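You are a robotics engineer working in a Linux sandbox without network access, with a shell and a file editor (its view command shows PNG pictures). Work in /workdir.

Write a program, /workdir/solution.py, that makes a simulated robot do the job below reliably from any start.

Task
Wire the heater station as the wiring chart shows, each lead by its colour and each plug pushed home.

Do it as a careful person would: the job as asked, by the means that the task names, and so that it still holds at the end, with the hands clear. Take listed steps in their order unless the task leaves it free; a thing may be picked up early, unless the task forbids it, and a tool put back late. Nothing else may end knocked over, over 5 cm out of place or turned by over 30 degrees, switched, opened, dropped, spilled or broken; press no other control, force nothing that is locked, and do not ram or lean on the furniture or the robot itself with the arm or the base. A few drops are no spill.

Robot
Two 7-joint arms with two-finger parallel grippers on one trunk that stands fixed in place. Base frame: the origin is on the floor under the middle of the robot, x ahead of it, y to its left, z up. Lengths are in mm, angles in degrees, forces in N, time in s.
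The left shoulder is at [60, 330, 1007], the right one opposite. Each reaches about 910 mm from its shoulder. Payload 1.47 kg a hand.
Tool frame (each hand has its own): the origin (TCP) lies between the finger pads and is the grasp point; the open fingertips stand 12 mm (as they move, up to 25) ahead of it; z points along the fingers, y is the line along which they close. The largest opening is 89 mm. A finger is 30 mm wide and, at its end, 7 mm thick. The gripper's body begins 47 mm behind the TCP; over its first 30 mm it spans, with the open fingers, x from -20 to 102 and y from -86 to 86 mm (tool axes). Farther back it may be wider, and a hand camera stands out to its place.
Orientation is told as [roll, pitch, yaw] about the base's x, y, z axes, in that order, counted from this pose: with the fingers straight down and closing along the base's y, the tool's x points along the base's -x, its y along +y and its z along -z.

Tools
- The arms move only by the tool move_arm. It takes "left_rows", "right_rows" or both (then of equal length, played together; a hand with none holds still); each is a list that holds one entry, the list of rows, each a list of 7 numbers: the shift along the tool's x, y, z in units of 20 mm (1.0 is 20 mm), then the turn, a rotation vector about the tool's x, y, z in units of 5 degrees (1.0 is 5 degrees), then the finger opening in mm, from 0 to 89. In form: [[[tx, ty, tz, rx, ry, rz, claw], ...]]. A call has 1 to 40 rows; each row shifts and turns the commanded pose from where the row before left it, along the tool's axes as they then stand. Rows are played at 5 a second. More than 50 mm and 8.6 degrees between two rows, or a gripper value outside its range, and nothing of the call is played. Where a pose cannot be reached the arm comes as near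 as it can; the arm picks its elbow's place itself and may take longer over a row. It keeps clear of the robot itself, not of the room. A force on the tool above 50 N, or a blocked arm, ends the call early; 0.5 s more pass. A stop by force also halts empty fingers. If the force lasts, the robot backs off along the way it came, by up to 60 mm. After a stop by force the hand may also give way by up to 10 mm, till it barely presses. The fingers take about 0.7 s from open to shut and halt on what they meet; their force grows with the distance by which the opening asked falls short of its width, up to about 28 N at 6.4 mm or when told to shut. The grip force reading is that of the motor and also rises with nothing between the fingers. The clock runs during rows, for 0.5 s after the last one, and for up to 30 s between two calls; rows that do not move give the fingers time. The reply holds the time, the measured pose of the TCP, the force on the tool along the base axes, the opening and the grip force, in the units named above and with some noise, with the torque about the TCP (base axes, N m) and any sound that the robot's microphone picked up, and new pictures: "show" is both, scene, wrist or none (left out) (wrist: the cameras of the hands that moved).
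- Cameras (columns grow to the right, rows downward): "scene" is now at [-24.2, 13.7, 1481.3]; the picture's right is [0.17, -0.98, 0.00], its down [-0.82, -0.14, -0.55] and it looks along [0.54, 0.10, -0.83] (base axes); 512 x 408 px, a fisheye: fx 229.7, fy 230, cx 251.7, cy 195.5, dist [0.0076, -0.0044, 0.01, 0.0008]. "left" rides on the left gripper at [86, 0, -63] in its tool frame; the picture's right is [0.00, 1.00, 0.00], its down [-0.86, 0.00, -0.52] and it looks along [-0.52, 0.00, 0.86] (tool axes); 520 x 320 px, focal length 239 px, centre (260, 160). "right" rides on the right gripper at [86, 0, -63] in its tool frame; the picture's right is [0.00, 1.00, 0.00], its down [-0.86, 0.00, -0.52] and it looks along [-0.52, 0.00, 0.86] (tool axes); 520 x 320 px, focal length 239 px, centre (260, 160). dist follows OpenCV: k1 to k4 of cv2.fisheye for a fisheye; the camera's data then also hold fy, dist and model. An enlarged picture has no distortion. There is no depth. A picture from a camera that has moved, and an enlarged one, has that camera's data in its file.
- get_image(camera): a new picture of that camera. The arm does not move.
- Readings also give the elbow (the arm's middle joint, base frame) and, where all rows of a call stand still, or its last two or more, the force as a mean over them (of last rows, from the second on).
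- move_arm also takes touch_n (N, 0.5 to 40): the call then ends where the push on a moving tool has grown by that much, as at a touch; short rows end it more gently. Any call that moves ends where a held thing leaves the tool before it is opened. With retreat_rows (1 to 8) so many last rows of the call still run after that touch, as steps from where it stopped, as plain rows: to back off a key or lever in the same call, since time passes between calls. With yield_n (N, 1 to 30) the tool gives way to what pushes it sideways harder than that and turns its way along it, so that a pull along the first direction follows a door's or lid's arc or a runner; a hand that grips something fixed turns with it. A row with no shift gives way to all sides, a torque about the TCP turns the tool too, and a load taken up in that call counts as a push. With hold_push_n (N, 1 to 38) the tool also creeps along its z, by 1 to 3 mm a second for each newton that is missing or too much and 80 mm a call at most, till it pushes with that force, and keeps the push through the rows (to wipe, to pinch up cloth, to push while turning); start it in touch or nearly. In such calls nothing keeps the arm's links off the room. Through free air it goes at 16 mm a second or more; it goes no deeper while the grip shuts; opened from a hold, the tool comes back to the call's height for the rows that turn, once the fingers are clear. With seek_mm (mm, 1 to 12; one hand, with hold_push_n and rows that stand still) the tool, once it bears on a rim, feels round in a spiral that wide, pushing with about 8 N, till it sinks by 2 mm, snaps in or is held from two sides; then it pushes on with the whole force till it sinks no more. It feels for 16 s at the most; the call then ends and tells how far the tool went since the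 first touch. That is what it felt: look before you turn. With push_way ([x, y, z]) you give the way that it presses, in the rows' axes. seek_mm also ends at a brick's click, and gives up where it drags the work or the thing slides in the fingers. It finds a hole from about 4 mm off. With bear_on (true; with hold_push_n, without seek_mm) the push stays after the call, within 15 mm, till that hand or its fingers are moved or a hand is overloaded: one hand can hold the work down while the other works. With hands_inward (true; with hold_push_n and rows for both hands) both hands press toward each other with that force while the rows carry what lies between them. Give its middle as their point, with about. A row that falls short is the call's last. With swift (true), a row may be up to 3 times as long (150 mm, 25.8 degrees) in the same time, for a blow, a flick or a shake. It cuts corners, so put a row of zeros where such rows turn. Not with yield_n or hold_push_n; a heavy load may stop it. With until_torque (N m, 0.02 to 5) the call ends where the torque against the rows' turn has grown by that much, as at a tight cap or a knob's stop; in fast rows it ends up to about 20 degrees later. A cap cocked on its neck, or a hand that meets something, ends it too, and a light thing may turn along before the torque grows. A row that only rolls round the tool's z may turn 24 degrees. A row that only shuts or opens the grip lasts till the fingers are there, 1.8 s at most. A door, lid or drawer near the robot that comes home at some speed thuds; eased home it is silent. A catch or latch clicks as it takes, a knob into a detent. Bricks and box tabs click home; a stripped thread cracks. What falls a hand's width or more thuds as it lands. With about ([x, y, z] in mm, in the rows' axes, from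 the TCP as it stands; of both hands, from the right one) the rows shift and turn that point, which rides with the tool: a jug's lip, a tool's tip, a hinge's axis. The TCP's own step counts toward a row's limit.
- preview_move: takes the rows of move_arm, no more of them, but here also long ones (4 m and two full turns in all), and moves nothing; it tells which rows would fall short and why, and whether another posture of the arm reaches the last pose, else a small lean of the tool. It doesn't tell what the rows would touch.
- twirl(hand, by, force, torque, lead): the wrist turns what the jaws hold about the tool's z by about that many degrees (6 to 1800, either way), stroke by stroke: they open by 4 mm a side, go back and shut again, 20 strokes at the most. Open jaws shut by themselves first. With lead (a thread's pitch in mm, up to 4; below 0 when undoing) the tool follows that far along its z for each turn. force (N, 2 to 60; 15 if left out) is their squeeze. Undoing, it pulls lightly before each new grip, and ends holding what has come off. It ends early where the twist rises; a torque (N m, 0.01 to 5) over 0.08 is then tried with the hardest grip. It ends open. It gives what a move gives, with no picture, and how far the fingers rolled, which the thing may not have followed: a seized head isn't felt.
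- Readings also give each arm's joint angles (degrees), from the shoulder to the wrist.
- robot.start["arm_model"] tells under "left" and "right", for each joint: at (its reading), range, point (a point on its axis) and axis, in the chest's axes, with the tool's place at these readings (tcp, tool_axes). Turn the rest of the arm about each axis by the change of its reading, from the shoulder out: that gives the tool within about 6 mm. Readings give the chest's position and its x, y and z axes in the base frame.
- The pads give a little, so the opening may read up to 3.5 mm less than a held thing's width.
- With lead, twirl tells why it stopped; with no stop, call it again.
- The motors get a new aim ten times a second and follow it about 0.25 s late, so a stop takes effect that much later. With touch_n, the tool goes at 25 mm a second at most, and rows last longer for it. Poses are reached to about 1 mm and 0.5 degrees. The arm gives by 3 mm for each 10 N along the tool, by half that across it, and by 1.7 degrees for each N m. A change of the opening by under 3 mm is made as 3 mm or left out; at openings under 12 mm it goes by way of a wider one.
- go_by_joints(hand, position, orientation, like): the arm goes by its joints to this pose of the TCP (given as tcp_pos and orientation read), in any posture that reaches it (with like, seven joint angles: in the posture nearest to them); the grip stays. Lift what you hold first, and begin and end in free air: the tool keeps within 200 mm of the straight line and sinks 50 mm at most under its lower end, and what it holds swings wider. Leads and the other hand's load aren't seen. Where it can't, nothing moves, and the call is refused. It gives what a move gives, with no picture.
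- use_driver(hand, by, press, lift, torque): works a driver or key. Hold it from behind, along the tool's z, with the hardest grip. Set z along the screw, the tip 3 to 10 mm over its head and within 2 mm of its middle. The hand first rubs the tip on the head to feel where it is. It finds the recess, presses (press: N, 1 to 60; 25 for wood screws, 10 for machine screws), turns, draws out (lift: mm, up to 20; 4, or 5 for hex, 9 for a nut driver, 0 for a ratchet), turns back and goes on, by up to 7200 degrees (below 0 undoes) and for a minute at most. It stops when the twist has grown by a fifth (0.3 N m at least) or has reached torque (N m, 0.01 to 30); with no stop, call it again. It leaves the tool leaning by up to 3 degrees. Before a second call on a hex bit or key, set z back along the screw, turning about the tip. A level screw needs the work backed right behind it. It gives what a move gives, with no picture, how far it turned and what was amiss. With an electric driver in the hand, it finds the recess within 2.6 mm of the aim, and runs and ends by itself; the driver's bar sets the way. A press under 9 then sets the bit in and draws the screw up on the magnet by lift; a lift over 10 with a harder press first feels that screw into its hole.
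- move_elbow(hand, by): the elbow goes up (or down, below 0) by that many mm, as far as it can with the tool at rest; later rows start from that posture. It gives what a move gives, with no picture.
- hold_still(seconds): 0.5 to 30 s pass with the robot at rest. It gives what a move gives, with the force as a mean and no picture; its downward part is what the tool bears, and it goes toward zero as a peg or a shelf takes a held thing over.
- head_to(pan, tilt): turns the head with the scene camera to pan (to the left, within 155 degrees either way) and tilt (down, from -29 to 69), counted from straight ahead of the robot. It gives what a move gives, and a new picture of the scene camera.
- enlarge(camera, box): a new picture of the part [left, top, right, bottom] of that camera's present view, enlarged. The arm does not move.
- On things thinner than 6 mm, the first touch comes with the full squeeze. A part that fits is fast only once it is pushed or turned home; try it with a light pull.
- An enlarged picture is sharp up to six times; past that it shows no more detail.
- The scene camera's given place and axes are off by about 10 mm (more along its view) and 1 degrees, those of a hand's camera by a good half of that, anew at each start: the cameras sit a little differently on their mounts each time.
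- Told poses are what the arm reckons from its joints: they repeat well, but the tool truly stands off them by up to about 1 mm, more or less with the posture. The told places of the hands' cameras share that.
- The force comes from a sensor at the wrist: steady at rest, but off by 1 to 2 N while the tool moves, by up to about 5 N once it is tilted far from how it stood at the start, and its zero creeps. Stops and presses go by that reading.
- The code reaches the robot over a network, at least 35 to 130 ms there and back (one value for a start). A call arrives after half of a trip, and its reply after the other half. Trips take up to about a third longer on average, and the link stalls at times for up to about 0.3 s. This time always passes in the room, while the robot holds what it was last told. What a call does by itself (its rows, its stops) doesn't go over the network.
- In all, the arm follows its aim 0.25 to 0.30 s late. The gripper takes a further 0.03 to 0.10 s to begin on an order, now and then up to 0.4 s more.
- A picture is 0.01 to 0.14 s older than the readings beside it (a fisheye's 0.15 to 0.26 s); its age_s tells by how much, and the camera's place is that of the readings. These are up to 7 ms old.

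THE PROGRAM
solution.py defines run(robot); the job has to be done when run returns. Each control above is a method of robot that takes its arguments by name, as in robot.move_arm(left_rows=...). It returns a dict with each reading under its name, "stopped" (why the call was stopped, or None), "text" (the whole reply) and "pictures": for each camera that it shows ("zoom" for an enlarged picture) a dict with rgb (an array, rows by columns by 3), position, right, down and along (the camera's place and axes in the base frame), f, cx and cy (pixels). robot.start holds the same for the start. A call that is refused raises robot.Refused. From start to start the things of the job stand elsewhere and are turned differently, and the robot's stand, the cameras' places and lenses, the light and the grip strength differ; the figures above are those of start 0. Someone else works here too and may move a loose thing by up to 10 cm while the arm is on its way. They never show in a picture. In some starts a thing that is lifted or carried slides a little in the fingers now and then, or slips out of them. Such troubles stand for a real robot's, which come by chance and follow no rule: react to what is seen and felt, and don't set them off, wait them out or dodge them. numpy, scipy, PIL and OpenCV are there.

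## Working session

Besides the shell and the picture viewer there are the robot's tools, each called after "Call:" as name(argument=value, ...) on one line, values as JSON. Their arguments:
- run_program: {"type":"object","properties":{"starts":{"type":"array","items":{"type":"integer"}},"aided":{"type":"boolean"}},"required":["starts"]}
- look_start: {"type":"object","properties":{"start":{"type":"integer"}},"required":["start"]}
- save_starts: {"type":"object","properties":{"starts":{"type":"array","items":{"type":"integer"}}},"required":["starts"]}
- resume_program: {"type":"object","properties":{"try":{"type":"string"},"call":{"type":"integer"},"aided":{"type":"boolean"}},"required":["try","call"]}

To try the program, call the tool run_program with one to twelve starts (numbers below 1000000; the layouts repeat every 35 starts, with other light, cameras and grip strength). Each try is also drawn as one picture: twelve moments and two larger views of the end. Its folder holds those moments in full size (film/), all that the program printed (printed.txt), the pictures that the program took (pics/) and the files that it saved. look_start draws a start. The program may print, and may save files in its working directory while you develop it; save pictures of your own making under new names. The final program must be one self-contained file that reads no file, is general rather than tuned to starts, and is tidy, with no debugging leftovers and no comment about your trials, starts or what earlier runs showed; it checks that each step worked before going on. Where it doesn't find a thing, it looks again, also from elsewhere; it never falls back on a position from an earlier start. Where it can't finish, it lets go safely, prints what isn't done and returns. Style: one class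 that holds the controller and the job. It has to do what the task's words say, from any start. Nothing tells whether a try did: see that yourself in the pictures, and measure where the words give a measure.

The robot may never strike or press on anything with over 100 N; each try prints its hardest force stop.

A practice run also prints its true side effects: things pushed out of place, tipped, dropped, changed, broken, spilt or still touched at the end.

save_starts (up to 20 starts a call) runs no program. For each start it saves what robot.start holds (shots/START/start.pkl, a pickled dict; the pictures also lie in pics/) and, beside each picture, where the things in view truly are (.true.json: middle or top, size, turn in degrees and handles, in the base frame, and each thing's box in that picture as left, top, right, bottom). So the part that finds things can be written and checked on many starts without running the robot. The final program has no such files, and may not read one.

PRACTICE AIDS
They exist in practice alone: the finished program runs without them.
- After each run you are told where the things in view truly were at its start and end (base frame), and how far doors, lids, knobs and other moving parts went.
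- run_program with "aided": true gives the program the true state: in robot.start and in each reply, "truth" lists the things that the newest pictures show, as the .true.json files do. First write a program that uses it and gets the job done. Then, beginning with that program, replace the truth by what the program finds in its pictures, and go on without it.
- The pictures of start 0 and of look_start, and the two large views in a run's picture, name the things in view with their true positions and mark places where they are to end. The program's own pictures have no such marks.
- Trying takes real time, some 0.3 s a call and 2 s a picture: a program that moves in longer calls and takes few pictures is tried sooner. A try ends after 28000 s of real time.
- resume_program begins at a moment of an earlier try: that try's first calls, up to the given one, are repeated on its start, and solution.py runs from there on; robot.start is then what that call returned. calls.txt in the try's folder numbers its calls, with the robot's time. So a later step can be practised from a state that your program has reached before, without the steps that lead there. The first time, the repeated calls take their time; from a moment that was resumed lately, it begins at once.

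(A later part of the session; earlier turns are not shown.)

```bash
cd /workdir && cat src/50_plugs.py src/60_plan.py
```

```text
    # ------------------------------------------------------------------ leads and plugs

    @staticmethod
    def ramp(values, low, high):
        return np.clip((values - low) / (high - low), 0.0, 1.0)

    def lead_mask(self, view, colour):
        """How much each pixel of a view looks like a lead of this colour, from 0 to 1."""
        if colour not in view:
            rgb = cv2.GaussianBlur(view["rgb"], (0, 0), 0.6 if view["f"] < 700 else 1.2)
            strength = np.ptp(rgb, axis=2) / (rgb.max(2) + 25.0)
            hues, full = LEADS[colour][:2]
            if hues:
                off = np.abs((cv2.cvtColor(rgb, cv2.COLOR_RGB2HSV)[..., 0] - np.mean(hues) + 180) % 360 - 180)
                mask = self.ramp(strength, 0.25 * full, full) * self.ramp(off - np.ptp(hues) / 2, 3.0, -3.0)
            else:
                logs = np.log(rgb + 10.0)
                warmth = cv2.GaussianBlur(np.clip(logs[..., 0] - logs[..., 2], -0.1, 0.1), (0, 0), 0.8)
                light = logs.mean(2) + 2.0 * warmth
                width = int(24.0 * view["f"] / view["range"]) | 1
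                floored = np.maximum(cv2.blur(light, (5, 5)), np.log(0.75 * self.grey_of(view).mean() + 10.0) - 0.1)
                ground = cv2.morphologyEx(floored, cv2.MORPH_OPEN, np.ones((width, width), np.uint8))
                mask = self.ramp(light - ground, 0.1, 0.42) * self.ramp(cv2.dilate(strength, np.ones((3, 3))), 0.27, 0.19)
            view[colour] = mask.astype(np.float32)
        return view[colour]

    def pale_things(self, view):
        """The pixels that the chart, the jar warmer and the probe's head take up."""
        signs = np.array(list(itertools.product((-1, 1), repeat=3)))
        case, post = DEVICES["jar warmer"][2], DEVICES["heat probe"][3]
        blocks = [self.chart[0] + (signs * (self.chart[2] + 4)) @ self.chart[1].T]
        for device, middle, half in (("jar warmer", (*case[:2], -19), (case[2] + 3, case[3] + 3, 22)),
                                     ("heat probe", (*post[:2], post[3] - 8), (post[2], post[2], 11))):
            blocks.append(self.middle_of(device) + (middle + signs * half) @ self.facing[device].T)
        taken = np.zeros(view["rgb"].shape[:2], np.uint8)
        for corners in blocks:
            pixels = np.clip(self.project(view, corners), -20000, 20000).astype(np.int32)
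            cv2.fillConvexPoly(taken, cv2.convexHull(pixels), 1)
        return taken > 0

    def lead_pixels(self, view, colour):
        pixels = self.lead_mask(view, colour) > 0.5
        return (pixels if LEADS[colour][0] else pixels & ~self.pale_things(view)).astype(np.uint8)

    @staticmethod
    def sample(image, pixels):
        return ndimage.map_coordinates(image, np.moveaxis(pixels[..., ::-1], -1, 0), order=1, prefilter=False)

    def look_round(self, hand, point, height=None):
        """Views of a point from several sides: whole pictures, or enlarged to span a height."""
        stands = [((-30, 170, 300), 180), ((20, -130, 310), 180), ((-170, -110, 270), None), ((-210, 60, 250), None)]
        views = []
        for offset, bearing in stands[:0:-1] if height else stands:
            for pull in (0.0, 60.0, 120.0):
                eye = np.array([*point[:2], self.level - CASE_HEIGHT]) + np.multiply(offset, (1, SIDE[hand], 1))
                eye[:2] += pull * self.unit(np.array([60.0, 330.0 * SIDE[hand]]) - eye[:2])
                if self.look_from(hand, eye, point, bearing):
                    views.append(self.close_up(hand, point, height) if height else self.photo(hand))
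                    views[-1]["range"] = np.linalg.norm(point - eye)
                    break
        return views

    @staticmethod
    def long_pieces(cloud):
        """The points of a cloud that hang together over a good length, or make up most of it."""
        cells = ((cloud - cloud.min(0)) // 6).astype(int)
        filled = np.zeros(cells.max(0) + 1, bool)
        filled[tuple(cells.T)] = True
        labels = ndimage.label(filled, np.ones((3, 3, 3)))[0]
        lengths = [6 * np.linalg.norm([span.stop - span.start for span in box]) for box in ndimage.find_objects(labels)]
        piece = labels[tuple(cells.T)] - 1
        sizes = np.bincount(piece)
        return cloud[((np.array(lengths) > 75) & (sizes > 60) | (sizes > 0.25 * max(sizes.max(), 400)))[piece]]

    def trace_leads(self, views, around):
        """Note where the leads run: the places that show a lead's colour in at least three views."""
        low = np.array([around[0] - 180, around[1] - 270, self.level - CASE_HEIGHT + 2])
        high = low + [390.0, 540.0, 220.0]
        grid = np.mgrid[tuple(slice(start, end, 3.0) for start, end in zip(low, high))].reshape(3, -1).T

        def read(image, view, points):
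            pixels = np.clip(np.rint(self.project(view, points)) + 1, 0, np.array(image.shape[::-1]) + 1).astype(int)
            return np.pad(image, 1)[pixels[:, 1], pixels[:, 0]]

        marks = np.zeros((0, len(grid)), np.uint8)
        for view in views:
            bits = sum(cv2.dilate(self.lead_pixels(view, colour), np.ones((3, 3), np.uint8)) << bit
                       for bit, colour in enumerate(LEADS))
            marks = np.vstack([marks, read(bits, view, grid)])
            likely = np.count_nonzero(marks, axis=0) + len(views) - len(marks) >= 3
            grid, marks = grid[likely], marks[:, likely]
        above = np.minimum(self.to_solids(grid, board=False), self.to_chart(grid) - 25)
        for bit, colour in enumerate(LEADS):
            old = self.cords.get(colour, np.zeros((0, 3)))
            shown = sum(read(np.ones(view["rgb"].shape[:2], np.uint8), view, old) for view in views)
            new = grid[(above > (4 if LEADS[colour][0] else 10)) & (((marks >> bit) & 1).sum(0) >= 3)]
            new = self.long_pieces(new) if len(new) else new
            self.cords[colour] = np.vstack([old[np.any((old < low) | (old > high), axis=1) | (shown < len(views))], new])

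    def thick_spots(self, views, colour):
        """Places where a lead is as thick as a plug, the thickest first."""
        cloud = self.cords[colour]
        if len(cloud) == 0:
            return []
        radii = []
        for view in views:
            inside = cv2.distanceTransform(self.lead_pixels(view, colour), cv2.DIST_L2, 5)
            depth = (cloud - self.camera(view)[0]) @ self.camera(view)[1][:, 2]
            radii.append(np.minimum(self.sample(inside, self.project(view, cloud)) * depth / view["f"], 7.5))
        radius = np.sort(radii, 0)[-3:].mean(0) * 0.7 + np.mean(radii, 0) * 0.3
        spots = []
        while radius.max() > 3.6 and len(spots) < 6:
            spots.append(cloud[radius.argmax()])
            radius[np.linalg.norm(cloud - spots[-1], axis=1) < 22] = 0
        return spots

    def plug_axes(self, pin):
        """Axes of a plug whose pin points a given way, with one face as nearly up as can be."""
        across = self.unit(np.cross(UP + [1e-3, 0, 0], pin))
        return np.column_stack([pin, across, np.cross(pin, across)])

    def rough_plugs(self, views, colour, spot):
        """The few ways in which a plug about a thick spot best fills the lead's colour."""
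        turns = np.arange(400) + 0.5
        rise, bearing = 1 - turns / 200, turns * 2.399963
        pins = np.column_stack([np.sqrt(1 - rise ** 2) * np.cos(bearing), np.sqrt(1 - rise ** 2) * np.sin(bearing), rise])
        pins, fronts = np.tile(pins, (3, 1)), np.vstack([spot + reach * pins for reach in (7.0, 12.0, 17.0)])
        probes = np.array([(x, y, 1.0) for x in (-3, -9, -15, -21) for y in (-4.5, 0, 4.5)]
                          + [(x, 0, 2.0) for x in (-27, -31, -35, -39)]
                          + [(x, y, -0.8) for x in (-3, -9, -15, -21) for y in (-11, 11)]
                          + [(x, y, -1.0) for x in (-31, -36) for y in (-6, 6)]
                          + [(x, y, -1.5) for x in (6, 10) for y in (-4, 4)])
        scores = 0.0
        for view in views:
            sideways = self.unit(np.cross(pins, spot - self.camera(view)[0]))
            points = fronts[:, None] + probes[:, :1] * pins[:, None] + probes[:, 1:2] * sideways[:, None]
            scores = scores + self.sample(self.lead_mask(view, colour), self.project(view, points)) @ probes[:, 2]
        guesses = []
        for _ in range(3):
            best = scores.argmax()
            guesses.append((fronts[best], self.plug_axes(pins[best])))
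            scores[pins @ pins[best] > 0.85] = -np.inf
        return guesses

    def outline(self, view, plug):
        """Points of a plug's outline as a view sees it, and the outward normals there."""
        eye = self.camera(view)[0]
        inner = PLUG_HALF - PLUG_ROUNDING
        corners = np.array(list(itertools.product((PLUG_ROUNDING - PLUG_LENGTH, -PLUG_ROUNDING), (-inner, inner), (-inner, inner))))
        balls, ways = [], []
        for first, second in itertools.combinations(corners, 2):
            if np.count_nonzero(first - second) == 1:
                shares = np.linspace(0, 1, 10 if first[0] != second[0] else 5)
                balls += [(*(first + share * (second - first)), PLUG_ROUNDING) for share in shares]
                ways += [second - first] * len(shares)
        of_body = len(balls)
        balls += [(x, 0, 0, np.interp(-x, (PLUG_LENGTH, SLEEVE_END), (4.0, 3.0))) for x in (-27.5, -29.5, -31.5, -33.5)]
        ways += [(1.0, 0.0, 0.0)] * 4
        balls, ways, corners = np.array(balls), self.unit(np.array(ways) @ plug[1].T), plug[0] + corners @ plug[1].T
        centres = plug[0] + balls[:, :3] @ plug[1].T
        normals = np.cross(ways, self.unit(centres - eye))
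        sideways_on = np.tile(np.linalg.norm(normals, axis=1) > 0.3, 2)
        normals, body = self.unit(np.vstack([normals, -normals])), np.tile(np.arange(len(balls)) < of_body, 2)
        centres = np.vstack([centres, centres])
        points = centres + np.tile(balls[:, 3:], (2, 1)) * normals
        bounding = body & ((normals @ (corners - eye).T).max(1) < 0.02)
        beside_body = ((points - eye) @ normals[bounding].T).max(1) > PLUG_ROUNDING + 1.0
        keep = (bounding | (~body & beside_body)) & sideways_on
        return points[keep], normals[keep]

    def edge_shifts(self, view, colour, points, normals, reach):
        """How far out along each normal the lead's colour ends, and how clearly."""
        shifts = np.arange(-reach - 1.5, reach + 1.51, 0.1)
        profile = self.sample(self.lead_mask(view, colour), self.project(view, points[:, None] + shifts[:, None] * normals[:, None]))
        blur = max(0.3, 0.7 * np.linalg.norm(points[0] - self.camera(view)[0]) / view["f"])
        fall = -ndimage.gaussian_filter1d(profile, blur * 10, axis=1, order=1, mode="nearest")[:, 15:-15] * blur * 35
        best = (fall * (1 - 0.3 * (shifts[15:-15] / reach) ** 2)).argmax(1)
        within = (best > 0) & (best < fall.shape[1] - 1)
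        return shifts[15:-15][best], self.ramp(fall[np.arange(len(best)), best], 0.15, 0.5) * within

    def fit_plug(self, views, colour, plug, doubt=(30, 30, 30, 60, 60, 60), reaches=(5, 4, 3, 2.5, 2, 1.5, 1.5, 1.2)):
        """Fit a plug's outline to the views.  Gives the pose and the share of the outline that fits.

        doubt says how far the given pose may be off, along and about the plug's own axes."""
        start, slides = plug, np.zeros((len(views), 3))
        firmness = 1 / np.concatenate([doubt[:3], np.radians(doubt[3:]), np.full(slides.size, 0.6 if len(views) > 1 else 1e-3)])
        for reach in reaches:
            centre = plug[0] + plug[1] @ PLUG_MIDDLE
            so_far = np.concatenate([(centre - start[0]) @ start[1] - PLUG_MIDDLE,
                                     Rotation.from_matrix(start[1].T @ plug[1]).as_rotvec(), slides.ravel()])
            terms, wanted, fits = [np.diag(firmness)], [-so_far * firmness], []
            for index, view in enumerate(views):
                points, normals = self.outline(view, plug)
                shifts, clearness = self.edge_shifts(view, colour, points + slides[index], normals, reach)
                weights = np.sqrt(clearness) / np.hypot(1.0, shifts / (0.35 * reach)) / 0.6
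                term = np.zeros((len(points), len(firmness)))
                term[:, :3], term[:, 3:6] = normals @ start[1], np.cross(points - centre, normals) @ plug[1]
                term[:, 6 + 3 * index:9 + 3 * index] = normals
                terms.append(term * weights[:, None])
                wanted.append(shifts * weights)
                fits.append(np.mean(clearness * np.exp(-(shifts / 0.9) ** 2)))
            change = np.linalg.lstsq(np.vstack(terms), np.concatenate(wanted), rcond=None)[0]
            axes = plug[1] @ Rotation.from_rotvec(change[3:6]).as_matrix()
            plug = (centre + start[1] @ change[:3] - axes @ PLUG_MIDDLE, axes)
            slides += change[6:].reshape(-1, 3)
        return plug, float(np.mean(sorted(fits)[-3:]))

    def best_plug(self, views, colour, spot):
        fits = [self.fit_plug(views, colour, (place, axes @ self.turn("x", roll)))
                for place, axes in self.rough_plugs(views, colour, spot) for roll in (0, 45)]
        return max(fits, key=lambda fit: fit[1])

    # ------------------------------------------------------------------ planning

    def grip(self, lean, depth, roll=0.0):
        """The tool's pose in a plug's frame: leaning toward the cord, the fingers short of the pin's face."""
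        sine, cosine = np.sin(np.radians(lean)), np.cos(np.radians(lean))
        place = np.array([-3.0 - FINGER_TIP * sine - FINGER_HALF * cosine, 0.0, FINGER_TIP * cosine + FINGER_HALF * sine - depth])
        axes = np.array([[-cosine, 0.0, sine], [0.0, 1.0, 0.0], [-sine, 0.0, -cosine]])
        return self.compose((np.zeros(3), self.turn("x", roll)), (place, axes))

    @staticmethod
    def backed(pose, distance):
        return pose[0] - distance * pose[1][:, 2], pose[1]

    def deepest_grip(self, plug, lean, roll):
        """The grip that covers most of the plug's sides while the fingers stay off what it lies on."""
        depths = np.arange(11.0, 2.4, -0.5)
        poses = [self.compose(plug, self.grip(lean, depth, roll)) for depth in depths]
        free = self.hand_room(poses, OPEN_TO_TAKE, self.to_solids) > 1.2
        return (self.grip(lean, depths[free.argmax()], roll), depths[free.argmax()]) if free.any() else (None, 0.0)

    def grasps(self, colour, plug):
        """Ways to take a plug, as (cost, lean, roll, grip): the best two for each lean."""
        centre, cord = plug[0] + plug[1] @ PLUG_MIDDLE, self.cords[colour]
        others = self.to_cords(but=colour)
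        own = self.to_cloud(cord[np.linalg.norm(cord - centre, axis=1) > 45])
        between = np.array([(x, y, z) for x in (-12, 0, 12) for y in (-11, 11) for z in (8, 15, 22)])
        options = []
        for lean in (18.0, 24.0, 30.0, 36.0):
            found = []
            for roll in np.degrees(np.arctan2(-plug[1][2, 1], plug[1][2, 2])) + np.arange(-60.0, 61.0, 7.5):
                grip, depth = self.deepest_grip(plug, lean, roll)
                if grip is None:
                    continue
                pose = self.compose(plug, grip)
                poses = [self.backed(pose, back) for back in (0, 20, 45)]
                solid = self.crowding(poses, OPEN_TO_TAKE, self.to_solids).max()
                if solid > 0.8 or pose[1][2, 2] > -0.45:
                    continue
                covered = min(depth + 3.0, 11.0) / np.tan(np.radians(lean))
                cost = 3 * solid + 1.5 * self.crowding(poses, OPEN_TO_TAKE, others).max() \
                    + 0.8 * self.crowding(poses, OPEN_TO_TAKE, own).max() \
                    + 3.0 * (others(pose[0] + between @ pose[1].T).min() < 3) \
                    + (((roll + 45) % 90 - 45) / 25) ** 2 + max(0.0, 22 - covered) / 10 + 1.5 * (1 + pose[1][2, 2])
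                found.append((cost, lean, roll, grip))
            options += sorted(found, key=lambda option: option[0])[:2]
        return options

    def seated(self, socket, heading, held, height=0.0):
        """The tool's pose that holds a plug upright over a socket; held is the plug's pose in the tool."""
        pin = held[1][:, 0]
        ahead = self.unit(UP - pin * pin[2])
        way = self.turn("z", heading)[:, 0]
        axes = np.column_stack([-UP, way, np.cross(-UP, way)]) @ np.column_stack([pin, ahead, np.cross(pin, ahead)]).T
        return self.sockets[socket] + height * UP - axes @ held[0], axes

    def landing_cost(self, colour, free, socket):
        """How awkwardly the free plug of a lead will lie once the other one is in this socket."""
        offset = (free[0] - self.sockets[socket]) * [1, 1, 0]
        span, distance = LEADS[colour][3] - 50.0, np.linalg.norm(offset)
        place = free[0] - offset * max(0.0, 1 - span / distance)
        return (max(0.0, 70 - self.to_solids(place, board=False)) / 25) ** 2 + max(0.0, span - 30 - distance) / 30 \
            + 1.5 * (1 - self.unit(offset) @ free[1][:, 0])

    def seat_costs(self, colour, socket, headings, held, other_end):
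        poses = [self.seated(socket, heading, held) for heading in headings]
        others = self.to_cords(but=colour)
        ways = [poses, [self.backed(pose, 35) for pose in poses], [self.backed(pose, 70) for pose in poses]]
        solid = np.max([self.crowding(way, OPEN_TO_LEAVE, self.to_solids) for way in ways], 0)
        soft = np.max([self.crowding(way, OPEN_TO_LEAVE, others) for way in ways], 0)
        bearing = np.degrees(np.arctan2(*(other_end - self.sockets[socket])[1::-1]))
        apart = np.abs((headings - bearing) % 360 - 180)
        return np.where(solid > 0.8, np.inf, 3 * solid + soft + (np.maximum(0, 90 - apart) / 45) ** 2 + (headings / 70) ** 2)

    def sight_pose(self, plan, held, back=40.0, aside=18.0, height=35.0):
        """Where the hand waits before a socket, so that its camera sees past the plug and the cord."""
        axes = self.turn("z", plan["heading"])
        side = np.sign((plan["other end"] - self.sockets[plan["socket"]]) @ axes[:, 1])
        place, tool_axes = self.seated(plan["socket"], plan["heading"], held, height)
        return place + axes @ [-back, side * aside, 0.0], tool_axes

    def carry_way(self, plan, held, start, swerve, height):
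        """Tool poses that take the held plug from where it lies to before its socket."""
        first, last = self.compose(start, held), self.compose(self.sight_pose(plan, held), held)
        line = (last[0] - first[0]) * [1, 1, 0]
        aloft = np.array([*first[0][:2], self.level + height])
        spin = Rotation.from_matrix(last[1] @ first[1].T).as_rotvec()
        stations = [(first[0] + 35 * UP, 0.0), (aloft + 0.1 * line, 0.3),
                    (aloft + 0.55 * line + swerve * self.unit(np.cross(UP, line)), 0.85),
                    (aloft + line - 20 * self.turn("z", plan["heading"])[:, 0], 1.0), (last[0], 1.0)]
        return [self.compose((place, Rotation.from_rotvec(share * spin).as_matrix() @ first[1]), self.invert(held))
                for place, share in stations]

    def best_carry(self, plan, held, start):
        """The way with most room for the hand that neither strains the cord nor drags it round things."""
        colour, anchor = plan["colour"], plan["other end"]
        others = self.to_cords(but=colour)
        options = []
        for swerve, height in itertools.product((0, 50, -50, 100, -100), (45, 75, 110, 150)):
            way = self.carry_way(plan, held, start, swerve, height)
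            poses = [pose for before, after in zip(way, way[1:]) for pose in self.steps(before, after, 25, 15)]
            tips = np.array([self.compose(pose, held)[0] for pose in poses])
            solid = max(self.crowding(poses, 14.0, self.to_solids).max(), 1.5 - self.to_solids(tips).min() / 20)
            cost = 6 * solid + self.crowding(poses, 14.0, others).max() + self.crowding(poses, 14.0, others).mean() \
                + abs(swerve) / 150 + height / 150
            if plan["anchored"]:
                def to_anchor(points):
                    return self.to_post(points, anchor, 12.0, 110.0)
                stretch = np.linalg.norm(tips - anchor, axis=1)
                cost += 1.5 * self.crowding(poses, 14.0, to_anchor).max() + max(0.0, 45 - to_anchor(tips).min()) / 30 \
                    + max(0.0, stretch.max() - max(LEADS[colour][3] - 45, stretch[0] + 5)) / 8
            if solid < 0.9:
                options.append((cost, way))
        return min(options, key=lambda option: option[0])[1] if options else None

    def whole_way(self, plan, held, start):
        """The tool's poses from the grasp to the hand's leaving the seated plug."""
        carry = self.best_carry(plan, held, start)
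        home = self.seated(plan["socket"], plan["heading"], held)
        return carry and [start, *carry, (home[0] + 20 * UP, home[1]), home, self.backed(home, 70)]

    def start_postures(self, hand, ways):
        """For each way (as many poses each) a posture from which the arm can follow it, or None."""
        places, axes = (np.array([[pose[part] for pose in way] for way in ways]) for part in (0, 1))
        first, fine = self.solve(hand, places[:, 0], axes[:, 0], self.seed_postures(hand, places[:, 0], axes[:, 0]), 30)
        joints = first
        for index in range(1, places.shape[1]):
            joints, arrived = self.solve(hand, places[:, index], axes[:, index], joints, 8)
            fine &= arrived & (self.arm_room(hand, joints) > 5)
        return [posture if good else None for posture, good in zip(first, fine)]

    def plans(self, colour, plugs, sockets, anchor):
        """Ways to bring one of the plugs into one of the sockets, the most promising first."""
        headings, options = np.arange(-90.0, 91.0, 10.0), []
        for plug in plugs:
            free = next((other for other in plugs if other is not plug), None)
            for cost, lean, roll, grip in self.grasps(colour, plug):
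                for socket in sockets:
                    other_end = self.sockets[anchor] if anchor else free[0] if free else plug[0] - 250 * plug[1][:, 0]
                    costs = cost + self.seat_costs(colour, socket, headings, self.invert(grip), other_end)
                    costs += self.landing_cost(colour, free, socket) if free else 0.0
                    for hand, (heading, total) in itertools.product(HANDS, zip(headings, costs)):
                        across = -SIDE[hand] * (plug[0][1] + self.sockets[socket][1]) / 2
                        options.append({"cost": total + max(0.0, across + 60) / 120, "colour": colour, "hand": hand,
                                        "plug": plug, "lean": lean, "roll": roll, "grip": grip, "socket": socket,
                                        "heading": heading, "other end": other_end, "anchored": bool(anchor)})
        options = sorted((plan for plan in options if np.isfinite(plan["cost"])), key=lambda plan: plan["cost"])
        for first in range(0, len(options), 60):
            batch = options[first:first + 60]
            for hand in HANDS:
                own, ways = [plan for plan in batch if plan["hand"] == hand], []
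                for plan in own:
                    start, held = self.compose(plan["plug"], plan["grip"]), self.invert(plan["grip"])
                    ways.append([self.backed(start, 45), start, *self.carry_way(plan, held, start, 0, 75),
                                 self.seated(plan["socket"], plan["heading"], held)])
                for plan, posture in zip(own, self.start_postures(hand, ways) if own else []):
                    plan["posture"] = posture
            yield from (plan for plan in batch if plan["posture"] is not None)
```

```bash
cd /workdir && cat src/70_job.py dev/e7.py dev/hook.py dev/mk.sh dev/off.py dev/sub.py
```

```text
    # ------------------------------------------------------------------ the job

    def hand_for(self, point):
        hand = "left" if point[1] > 0 else "right"
        self.make_way(hand)
        if self.claw[hand] < 80:
            self.set_fingers(hand, 89)
        return hand

    def find_plugs(self, colour, count, aim):
        """Look for the loose plugs of a lead, from other places too if they are not all seen."""
        front = self.middle_of("controller") + [-110, 0, 10 - CASE_HEIGHT]
        aims, tried, plugs = [aim] + [front + [ahead, aside, 0] for ahead in (0, 110) for aside in (0, 220, -220)], [], []
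        while aims and len(plugs) < count:
            aim = aims.pop(0)
            if any(np.linalg.norm(aim - other) < 45 for other in tried):
                continue
            tried.append(aim)
            views = self.look_round(self.hand_for(aim), aim)
            if len(views) < 3:
                continue
            self.trace_leads(views, aim)
            fits = sorted((self.best_plug(views, colour, spot) for spot in self.thick_spots(views, colour)), key=lambda fit: -fit[1])
            for plug, share in fits:
                taken = [other[0] for other in plugs] + [self.sockets[name] for name in self.filled]
                if share > 0.5 and all(np.linalg.norm(plug[0] - other) > 12 + 14 * (index < len(plugs)) for index, other in enumerate(taken)):
                    plugs.append(plug)
            if len(self.cords[colour]) > 50 and len(tried) < 3:
                aims.insert(0, np.array([*np.median(self.cords[colour], 0)[:2], front[2]]))
        return plugs[:count]

    def look_closer(self, colour, plug):
        """A plug's pose from enlarged views, or None if it isn't there."""
        centre = plug[0] + plug[1] @ PLUG_MIDDLE
        views = self.look_round(self.hand_for(centre), centre, 85)
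        if len(views) < 2:
            return plug
        fits = [self.fit_plug(views, colour, (plug[0], plug[1] @ self.turn("x", roll))) for roll in (0, 30, 60)]
        closer, share = max(fits + [self.best_plug(views, colour, centre)], key=lambda fit: fit[1])
        return closer if share > 0.45 else None

    def sight_plug(self, hand, colour, plug, doubt):
        """Refit a plug's pose to an enlarged view from where the hand stands."""
        centre = plug[0] + plug[1] @ PLUG_MIDDLE
        view = self.close_up(hand, centre, 50)
        view["range"] = np.linalg.norm(centre - self.camera(view)[0])
        return self.fit_plug([view], colour, plug, doubt, reaches=(4, 3, 2.5, 2, 1.5, 1.2, 1.0, 0.8, 0.8))

    def holding(self, hand):
        return 10.5 < self.state[hand + "_finger_gap"] < 18.5

    def withdraw(self, hand, opening):
        """Let go, draw the fingers back along themselves, and rise clear of the cords."""
        self.set_fingers(hand, opening)
        self.move(hand, self.backed(self.aim[hand], 70), step=10, touch_n=6)
        place, axes = self.aim[hand]
        back = -50.0 * axes[:, 2] * [1, 1, 0]
        self.move(hand, (place + back + UP * max(0.0, self.level + 170 - place[2]), axes), touch_n=6)

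    def take(self, plan):
        """Pick the plug up.  Gives its pose in the tool and the way to its socket, or None."""
        hand, colour = plan["hand"], plan["colour"]
        plug, share = self.sight_plug(hand, colour, plan["plug"], (1.2, 1.2, 0.7, 8, 2, 4))
        grip = self.deepest_grip(plug, plan["lean"], plan["roll"])[0]
        if share < 0.3 or grip is None:
            return None
        grasp = self.compose(plug, grip)
        self.move(hand, self.backed(grasp, 25), step=10, touch_n=4)
        self.move(hand, grasp, step=3, touch_n=4)
        if np.linalg.norm(self.pose(hand)[0] - grasp[0]) > 2.5:
            return None
        held = self.compose(self.invert(self.pose(hand)), plug)
        self.set_fingers(hand, 0)
        if not self.holding(hand):
            return None
        pin = self.unit(held[1][:, 0] * [1, 0, 1])
        square = np.column_stack([pin, [0, 1, 0], np.cross(pin, [0, 1, 0])])
        return held[0] * [1, 0, 1], square

    def feel_held(self, hand, colour, held):
        """The plug's pose in the fingers as the hand's camera sees it, and how well it fits."""
        plug, share = self.sight_plug(hand, colour, self.compose(self.pose(hand), held), (2, 0.7, 3, 15, 6, 1.5))
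        return self.compose(self.invert(self.pose(hand)), plug), share

    def sight_socket(self, plan, held):
        """Find the socket afresh with the camera that also sees the held plug."""
        hand, name = plan["hand"], plan["socket"]
        for back, aside, height in ((40, 18, 35), (45, -18, 35), (60, 32, 45), (60, -32, 45)):
            if not self.move(hand, self.sight_pose(plan, held, back, aside, height), step=10, touch_n=5):
                return False
            view = self.close_up(hand, self.sockets[name], 70)
            for socket in self.find_sockets(view, self.sockets[name], 24, 24, step=0.25):
                if np.linalg.norm(socket["place"] - self.sockets[name]) < 12:
                    self.sockets[name] = socket["place"]
                    return True
        return False

    def height_of(self, plan, held):
        """How far the held plug's face stands above its socket."""
        return self.compose(self.pose(plan["hand"]), held)[0][2] - self.sockets[plan["socket"]][2]

    def push_home(self, plan, held):
        """Push the held plug straight into its socket; True once it has latched."""
        hand, pin = plan["hand"], LEADS[plan["colour"]][2]

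        def at(height):
            return self.seated(plan["socket"], plan["heading"], held, height)

        if not self.move(hand, at(pin + 14), at(pin + 4), step=5, touch_n=5):
            return False
        miss = at(pin + 4)[0] - self.pose(hand)[0]
        offset = np.clip(self.aim[hand][0] - at(pin + 4)[0] + miss, -2, 2)
        self.heard = ""
        self.move(hand, (at(pin + 3)[0] + offset, at(0)[1]), (at(-8)[0] + offset, at(0)[1]), step=1.0, touch_n=17)
        return "snap" in self.heard and self.height_of(plan, held) < 3

    def plug_in(self, colour, sockets, anchor, aim):
        """One try at seating a plug of a lead.  Gives where to look for the next loose plug."""
        plugs = self.find_plugs(colour, len(sockets), aim)
        plan = next(self.plans(colour, plugs, sockets, anchor), None)
        if plan is None:
            return aim
        closer = self.look_closer(colour, plan["plug"])
        if closer is None:
            return aim
        plugs = [closer if plug is plan["plug"] else plug for plug in plugs]
        for plan in itertools.islice(self.plans(colour, plugs, sockets, anchor), 12):
            hand, start = plan["hand"], self.compose(plan["plug"], plan["grip"])
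            way = self.whole_way(plan, self.invert(plan["grip"]), start)
            if way and self.make_way(hand):
                self.set_fingers(hand, OPEN_TO_TAKE)
                if self.travel(hand, self.backed(start, 45), plan["posture"]) and self.in_reach(hand, *way):
                    break
        else:
            return aim
        held = self.take(plan)
        if held is None:
            self.withdraw(hand, OPEN_TO_TAKE)
            return aim
        start = self.aim[hand]
        carry = self.best_carry(plan, held, start)
        self.move(hand, carry[0], step=5, touch_n=8)
        self.feel_held(hand, colour, held)
        done = self.move(hand, *carry[1:], step=15, turn_step=4, touch_n=7) and self.holding(hand) and self.sight_socket(plan, held)
        if done:
            held, share = self.feel_held(hand, colour, held)
            done = self.push_home(plan, held)
        if done:
            self.filled[plan["socket"]] = colour
            self.withdraw(hand, OPEN_TO_LEAVE)
        else:
            self.move(hand, self.sight_pose(plan, held), *carry[-2::-1], (start[0] + 4 * UP, start[1]), step=15, turn_step=4, touch_n=7)
            self.withdraw(hand, OPEN_TO_TAKE)
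        self.cords[colour] = np.zeros((0, 3))
        socket = self.sockets[plan["socket"]]
        return np.array([*(socket + 130 * self.unit((plan["other end"] - socket) * [1, 1, 0]))[:2], aim[2]]) if done else aim

    def wire(self, colour, ends):
        middle = np.mean([self.sockets[name] for name in ends], 0)
        known = self.cords.get(colour, ())
        aim = np.median(known, 0) + [40, 0, 0] if len(known) > 200 else middle - [110, 0, 0]
        aim[2] = self.level - CASE_HEIGHT + 15
        for _ in range(4):
            sockets = [name for name in ends if name not in self.filled]
            if not sockets:
                break
            aim = self.plug_in(colour, sockets, next((name for name in ends if name in self.filled), None), aim)

WIRING={'red':(('power supply',1),('controller',0)),'white':(('power supply',0),('jar warmer',0)),'green':(('controller',1),('heat probe',0)),'yellow':(('controller',2),('coil stand',0)),'blue':(('controller',3),('wand dock',0))}
def run(robot):
    w=Dev(Spy(robot)); pickle.dump(robot.start,open('start.pkl','wb'))
    w.survey()
    c=w.middle_of('controller'); A=w.facing['controller']@w.turn('y',30)
    w.chart=(c+w.facing['controller']@[110.5,0,-40]+A@[60,0,152],A,np.array([60,212,155.]))
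    for col in list(WIRING)[:NLEADS]: w.wire(col,WIRING[col])
    w.snap('end')
    for h in HANDS: w.park(h)
    print(w.filled)
NLEADS=2

import pickle, time
np.set_printoptions(precision=1, suppress=True, linewidth=200)
LOG = open('log.txt', 'w'); T0 = time.time()
def log(*a): print(*a, file=LOG, flush=True)
def desc(plug):
    a = plug[1][:, 0]; c = plug[0] + plug[1] @ PLUG_MIDDLE
    roll = np.degrees(np.arctan2(plug[1][2, 1], plug[1][2, 2])); roll = (roll + 45) % 90 - 45
    return 'c%s yaw %.0f pitch %.1f roll %.0f' % (c, np.degrees(np.arctan2(a[1], a[0])), np.degrees(np.arcsin(-a[2])), roll)
def dheld(h):
    a = h[1][:, 0]; r = np.degrees(np.arctan2(h[1][1, 2], h[1][1, 1]))
    return 'p%s lean %.1f skew %.1f roll %.0f' % (h[0], np.degrees(np.arctan2(a[2], -a[0])), np.degrees(np.arcsin(a[1])), (r + 45) % 90 - 45)
KEEP = ('mount_error', 'tint', 'level', 'sockets', 'facing', 'chart', 'filled', 'cords', 'aim', 'claw', 'mount', 'wiring')
class Dev(Wiring):
    n = 0
    tag = ''
    def snap(self, name):
        pickle.dump({k: getattr(self, k) for k in KEEP if hasattr(self, k)}, open('w%03d_%s.pkl' % (self.robot.calls, name), 'wb'))
    def L(self, *a): log('[c%d v%d t%.0f r%.0f]' % (self.robot.calls, Dev.n, self.state['clock'], time.time() - T0), *a)
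    def tr(self, colour, plug=None):
        T = [t for t in (self.robot.last_truth or []) if t['name'] == colour + ' plug']
        if not T: return ''
        if plug is None: return ' TRUTH ' + str([(t['centre'], t['tilt']) for t in T])
        c = plug[0] - (9.6 if colour == 'green' else 11.6) * plug[1][:, 0]
        t = min(T, key=lambda t: np.linalg.norm(c - t['centre']))
        return ' ERR %s tilt %.0f/%s' % (c - t['centre'], np.degrees(np.arccos(abs(plug[1][2, 0]))), t['tilt'])
    def as_view(self, hand, picture):
        v = super().as_view(hand, picture)
        d = dict(v); d['rgb'] = np.asarray(picture['rgb'], np.uint8); d['tint'] = self.tint.get(hand, 1); d['truth'] = self.robot.last_truth
        pickle.dump(d, open('v%03d_%s.pkl' % (Dev.n, self.tag), 'wb')); v['n'] = Dev.n; Dev.n += 1
        return v
    def survey(self):
        self.tag = 'survey'; r = super().survey(); self.L('survey', r, '%.1f' % self.level, self.mount_error, {k: np.round(v * 100) for k, v in self.tint.items()}); return r
    def plug_in(self, colour, sockets, *a):
        self.snap(colour); self.L('=== plug_in', colour, sockets, *a); return super().plug_in(colour, sockets, *a)
    def find_plugs(self, colour, count, aim):
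        self.tag = 'wide' + colour; self.fits = []; r = super().find_plugs(colour, count, aim)
        self.L('found', ['%.2f' % f for f in self.fits], [desc(p) + self.tr(colour, p) for p in r], {k[0]: len(v) for k, v in self.cords.items()}); self.snap('found'); return r
    def best_plug(self, *a):
        r = super().best_plug(*a); getattr(self, 'fits', []).append(r[1]); return r
    def look_closer(self, colour, plug):
        self.tag = 'zoom' + colour; self.fits = []; r = super().look_closer(colour, plug); self.L('closer', r and desc(r) + self.tr(colour, r), '%.2f' % self.fits[-1] if self.fits else ''); return r
    def sight_plug(self, hand, colour, plug, doubt):
        r = super().sight_plug(hand, colour, plug, doubt); pickle.dump((plug, r, colour), open('f%03d.pkl' % (Dev.n - 1), 'wb'))
        if self.tag.startswith('pre'): self.L('  pre-grasp', '%.2f' % r[1], desc(r[0]), self.tr(colour, r[0]))
        return r
    def take(self, plan):
        self.tag = 'pre' + plan['colour']; self.L('take', {k: (round(float(v), 2) if isinstance(v, float) else v) for k, v in plan.items() if k in ('cost', 'hand', 'lean', 'roll', 'socket', 'heading')}, desc(plan['plug']))
        r = super().take(plan); self.L('  taken', r and dheld(r), 'gap', self.state[plan['hand'] + '_finger_gap']); return r
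    def feel_held(self, hand, colour, held):
        self.tag = 'held' + colour; r = super().feel_held(hand, colour, held)
        self.L('  held', '%.2f' % r[1], dheld(r[0]), 'gap', self.state[hand + '_finger_gap'], self.tr(colour, self.compose(self.pose(hand), r[0]))); return r
    def sight_socket(self, plan, held):
        self.tag = 'sock' + plan['colour']; old = self.sockets[plan['socket']].copy(); r = super().sight_socket(plan, held); self.L('  socket', r, self.sockets[plan['socket']] - old); return r
    def push_home(self, plan, held):
        r = super().push_home(plan, held); h = plan['hand']
        self.L('  PUSH', r, 'h %.1f' % self.height_of(plan, held), self.heard, 'F', self.state[h + '_wrist_force'], self.tr(plan['colour'])); return r
    def move(self, hand, *w, **k):
        r = super().move(hand, *w, **k)
        if not r: self.L('    move stop', self.tag, k, 'left %.1f' % np.linalg.norm(self.pose(hand)[0] - w[-1][0]), 'F', self.state[hand + '_wrist_force'], (self.state['stopped'] or 'SHORT ' + self.state['text'][:100])[:90])
        return r
    def travel(self, hand, pose, joints=None):
        r = super().travel(hand, pose, joints)
        if not r and joints is not None: self.L('    travel failed', hand, pose[0])
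        return r
class Spy:
    def __init__(s, robot): s._r = robot; s.start = robot.start; s.Refused = robot.Refused; s.last_truth = robot.start.get('truth'); s.calls = 0
    def __getattr__(s, k):
        f = getattr(s._r, k)
        def g(**kw):
            s.calls += 1
            try: r = f(**kw)
            except s.Refused as e:
                log('   REFUSED', s.calls, k, str(e)[:200]); raise
            if r.get('truth'): s.last_truth = r['truth']
            if k == 'preview_move' and 'every row' not in r['text']: log('   preview', r['text'][:250].replace('\n', ' '))
            for line in r['text'].splitlines():
                if line.startswith('heard'): log('      ', s.calls, line)
            return r
        return g
#!/bin/bash
# mk.sh <experiment file>
cd /workdir; cat src/*.py dev/hook.py $1 > solution.py; python3 -m py_compile solution.py
import glob,pickle,sys,os,time
sys.path.insert(0,'/workdir/dev')
from mont import mont
exec(''.join(open(f).read() for f in sorted(glob.glob('/workdir/src/*.py'))))
np.set_printoptions(precision=1, suppress=True, linewidth=200)
def loadv(f):
    v=pickle.load(open(f,'rb')); v['rgb']=(v['rgb']/v.get('tint',1)).astype(np.float32); v['file']=f; return v
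def mk(run):
    class R: start=pickle.load(open(run+'/start.pkl','rb'))
    return Wiring(R)
def views(run,pat=''): return [loadv(f) for f in sorted(glob.glob(run+'/v*'+pat+'*.pkl'))]
def bgr(im): return np.ascontiguousarray(np.clip(im,0,255).astype(np.uint8)[...,::-1])
def save(ims,cols,name='m0',scale=1.0): cv2.imwrite(f'/workdir/pics/{name}.png',mont(ims,cols,scale))

def world(run):
    w=mk(run); w.__dict__.update(pickle.load(open(run+'/world.pkl','rb'))); return w
def overlay(w,v,plug,size=130,span=70,mask=None):
    c=plug[0]-12*plug[1][:,0]; u=w.project(v,c); k=size/(span*v['f']/np.linalg.norm(c-w.camera(v)[0]))
    M=np.array([[k,0,size/2-k*u[0]],[0,k,size/2-k*u[1]]])
    src=bgr(v['rgb']) if mask is None else cv2.cvtColor((w.lead_mask(v,mask)*255).astype(np.uint8),cv2.COLOR_GRAY2BGR)
    im=cv2.warpAffine(src,M,(size,size),flags=cv2.INTER_CUBIC)
    for q in w.project(v,np.vstack([w.outline(v,plug)[0],plug[0]+10*plug[1][:,0]])):
        cv2.circle(im,tuple(np.rint((M@[*q,1])*8).astype(int)),5,(255,0,255),-1,cv2.LINE_AA,3)
    return im
def desc(plug):
    a=plug[1][:,0]; c=plug[0]-12*a
    roll=np.degrees(np.arctan2(plug[1][2,1],plug[1][2,2])); roll=(roll+45)%90-45
    return 'c %s yaw %.1f pitch %.1f roll %.0f'%(c,np.degrees(np.arctan2(a[1],a[0])),np.degrees(np.arcsin(-a[2])),roll)
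COL={'red':(0,0,255),'white':(255,255,255),'green':(0,200,0),'yellow':(0,220,255),'blue':(255,120,0)}
def cloudpic(w,k=0.9):
    c=w.middle_of('controller'); top=np.full((int(400*k),int(760*k),3),60,np.uint8); front=np.full((int(240*k),int(760*k),3),40,np.uint8)
    def P(p): return np.column_stack([(c[1]+380-p[:,1])*k,(c[0]+160-p[:,0])*k,(w.level+195-p[:,2])*k]).astype(int)
    for col,cl in w.cords.items():
        for u,v,z in P(cl): cv2.circle(top,(u,v),1,COL[col],-1); cv2.circle(front,(u,z),1,COL[col],-1)
    for u,v,z in P(np.array(list(w.sockets.values()))): cv2.circle(top,(u,v),3,(255,0,255),1); cv2.circle(front,(u,z),3,(255,0,255),1)
    return np.vstack([top,front])
def wat(run,call=10**6):
    w=mk(run); f=[f for f in sorted(glob.glob(run+'/w[0-9]*.pkl')) if int(os.path.basename(f)[1:4])<=call][-1]; w.__dict__.update(pickle.load(open(f,'rb'))); return w
def fitof(v): return pickle.load(open(os.path.dirname(v['file'])+'/f'+os.path.basename(v['file'])[1:4]+'.pkl','rb'))
def sub(f,*pairs):
    f='/workdir/'+f; s=open(f).read()
    for a,b in pairs:
        assert s.count(a)==1,(f,a,s.count(a)); s=s.replace(a,b)
    open(f,'w').write(s)
def between(f,a,b,new):
    f='/workdir/'+f; s=open(f).read(); i=s.index(a); j=s.index(b,i) if b else len(s)
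    open(f,'w').write(s[:i]+new+s[j:])
```

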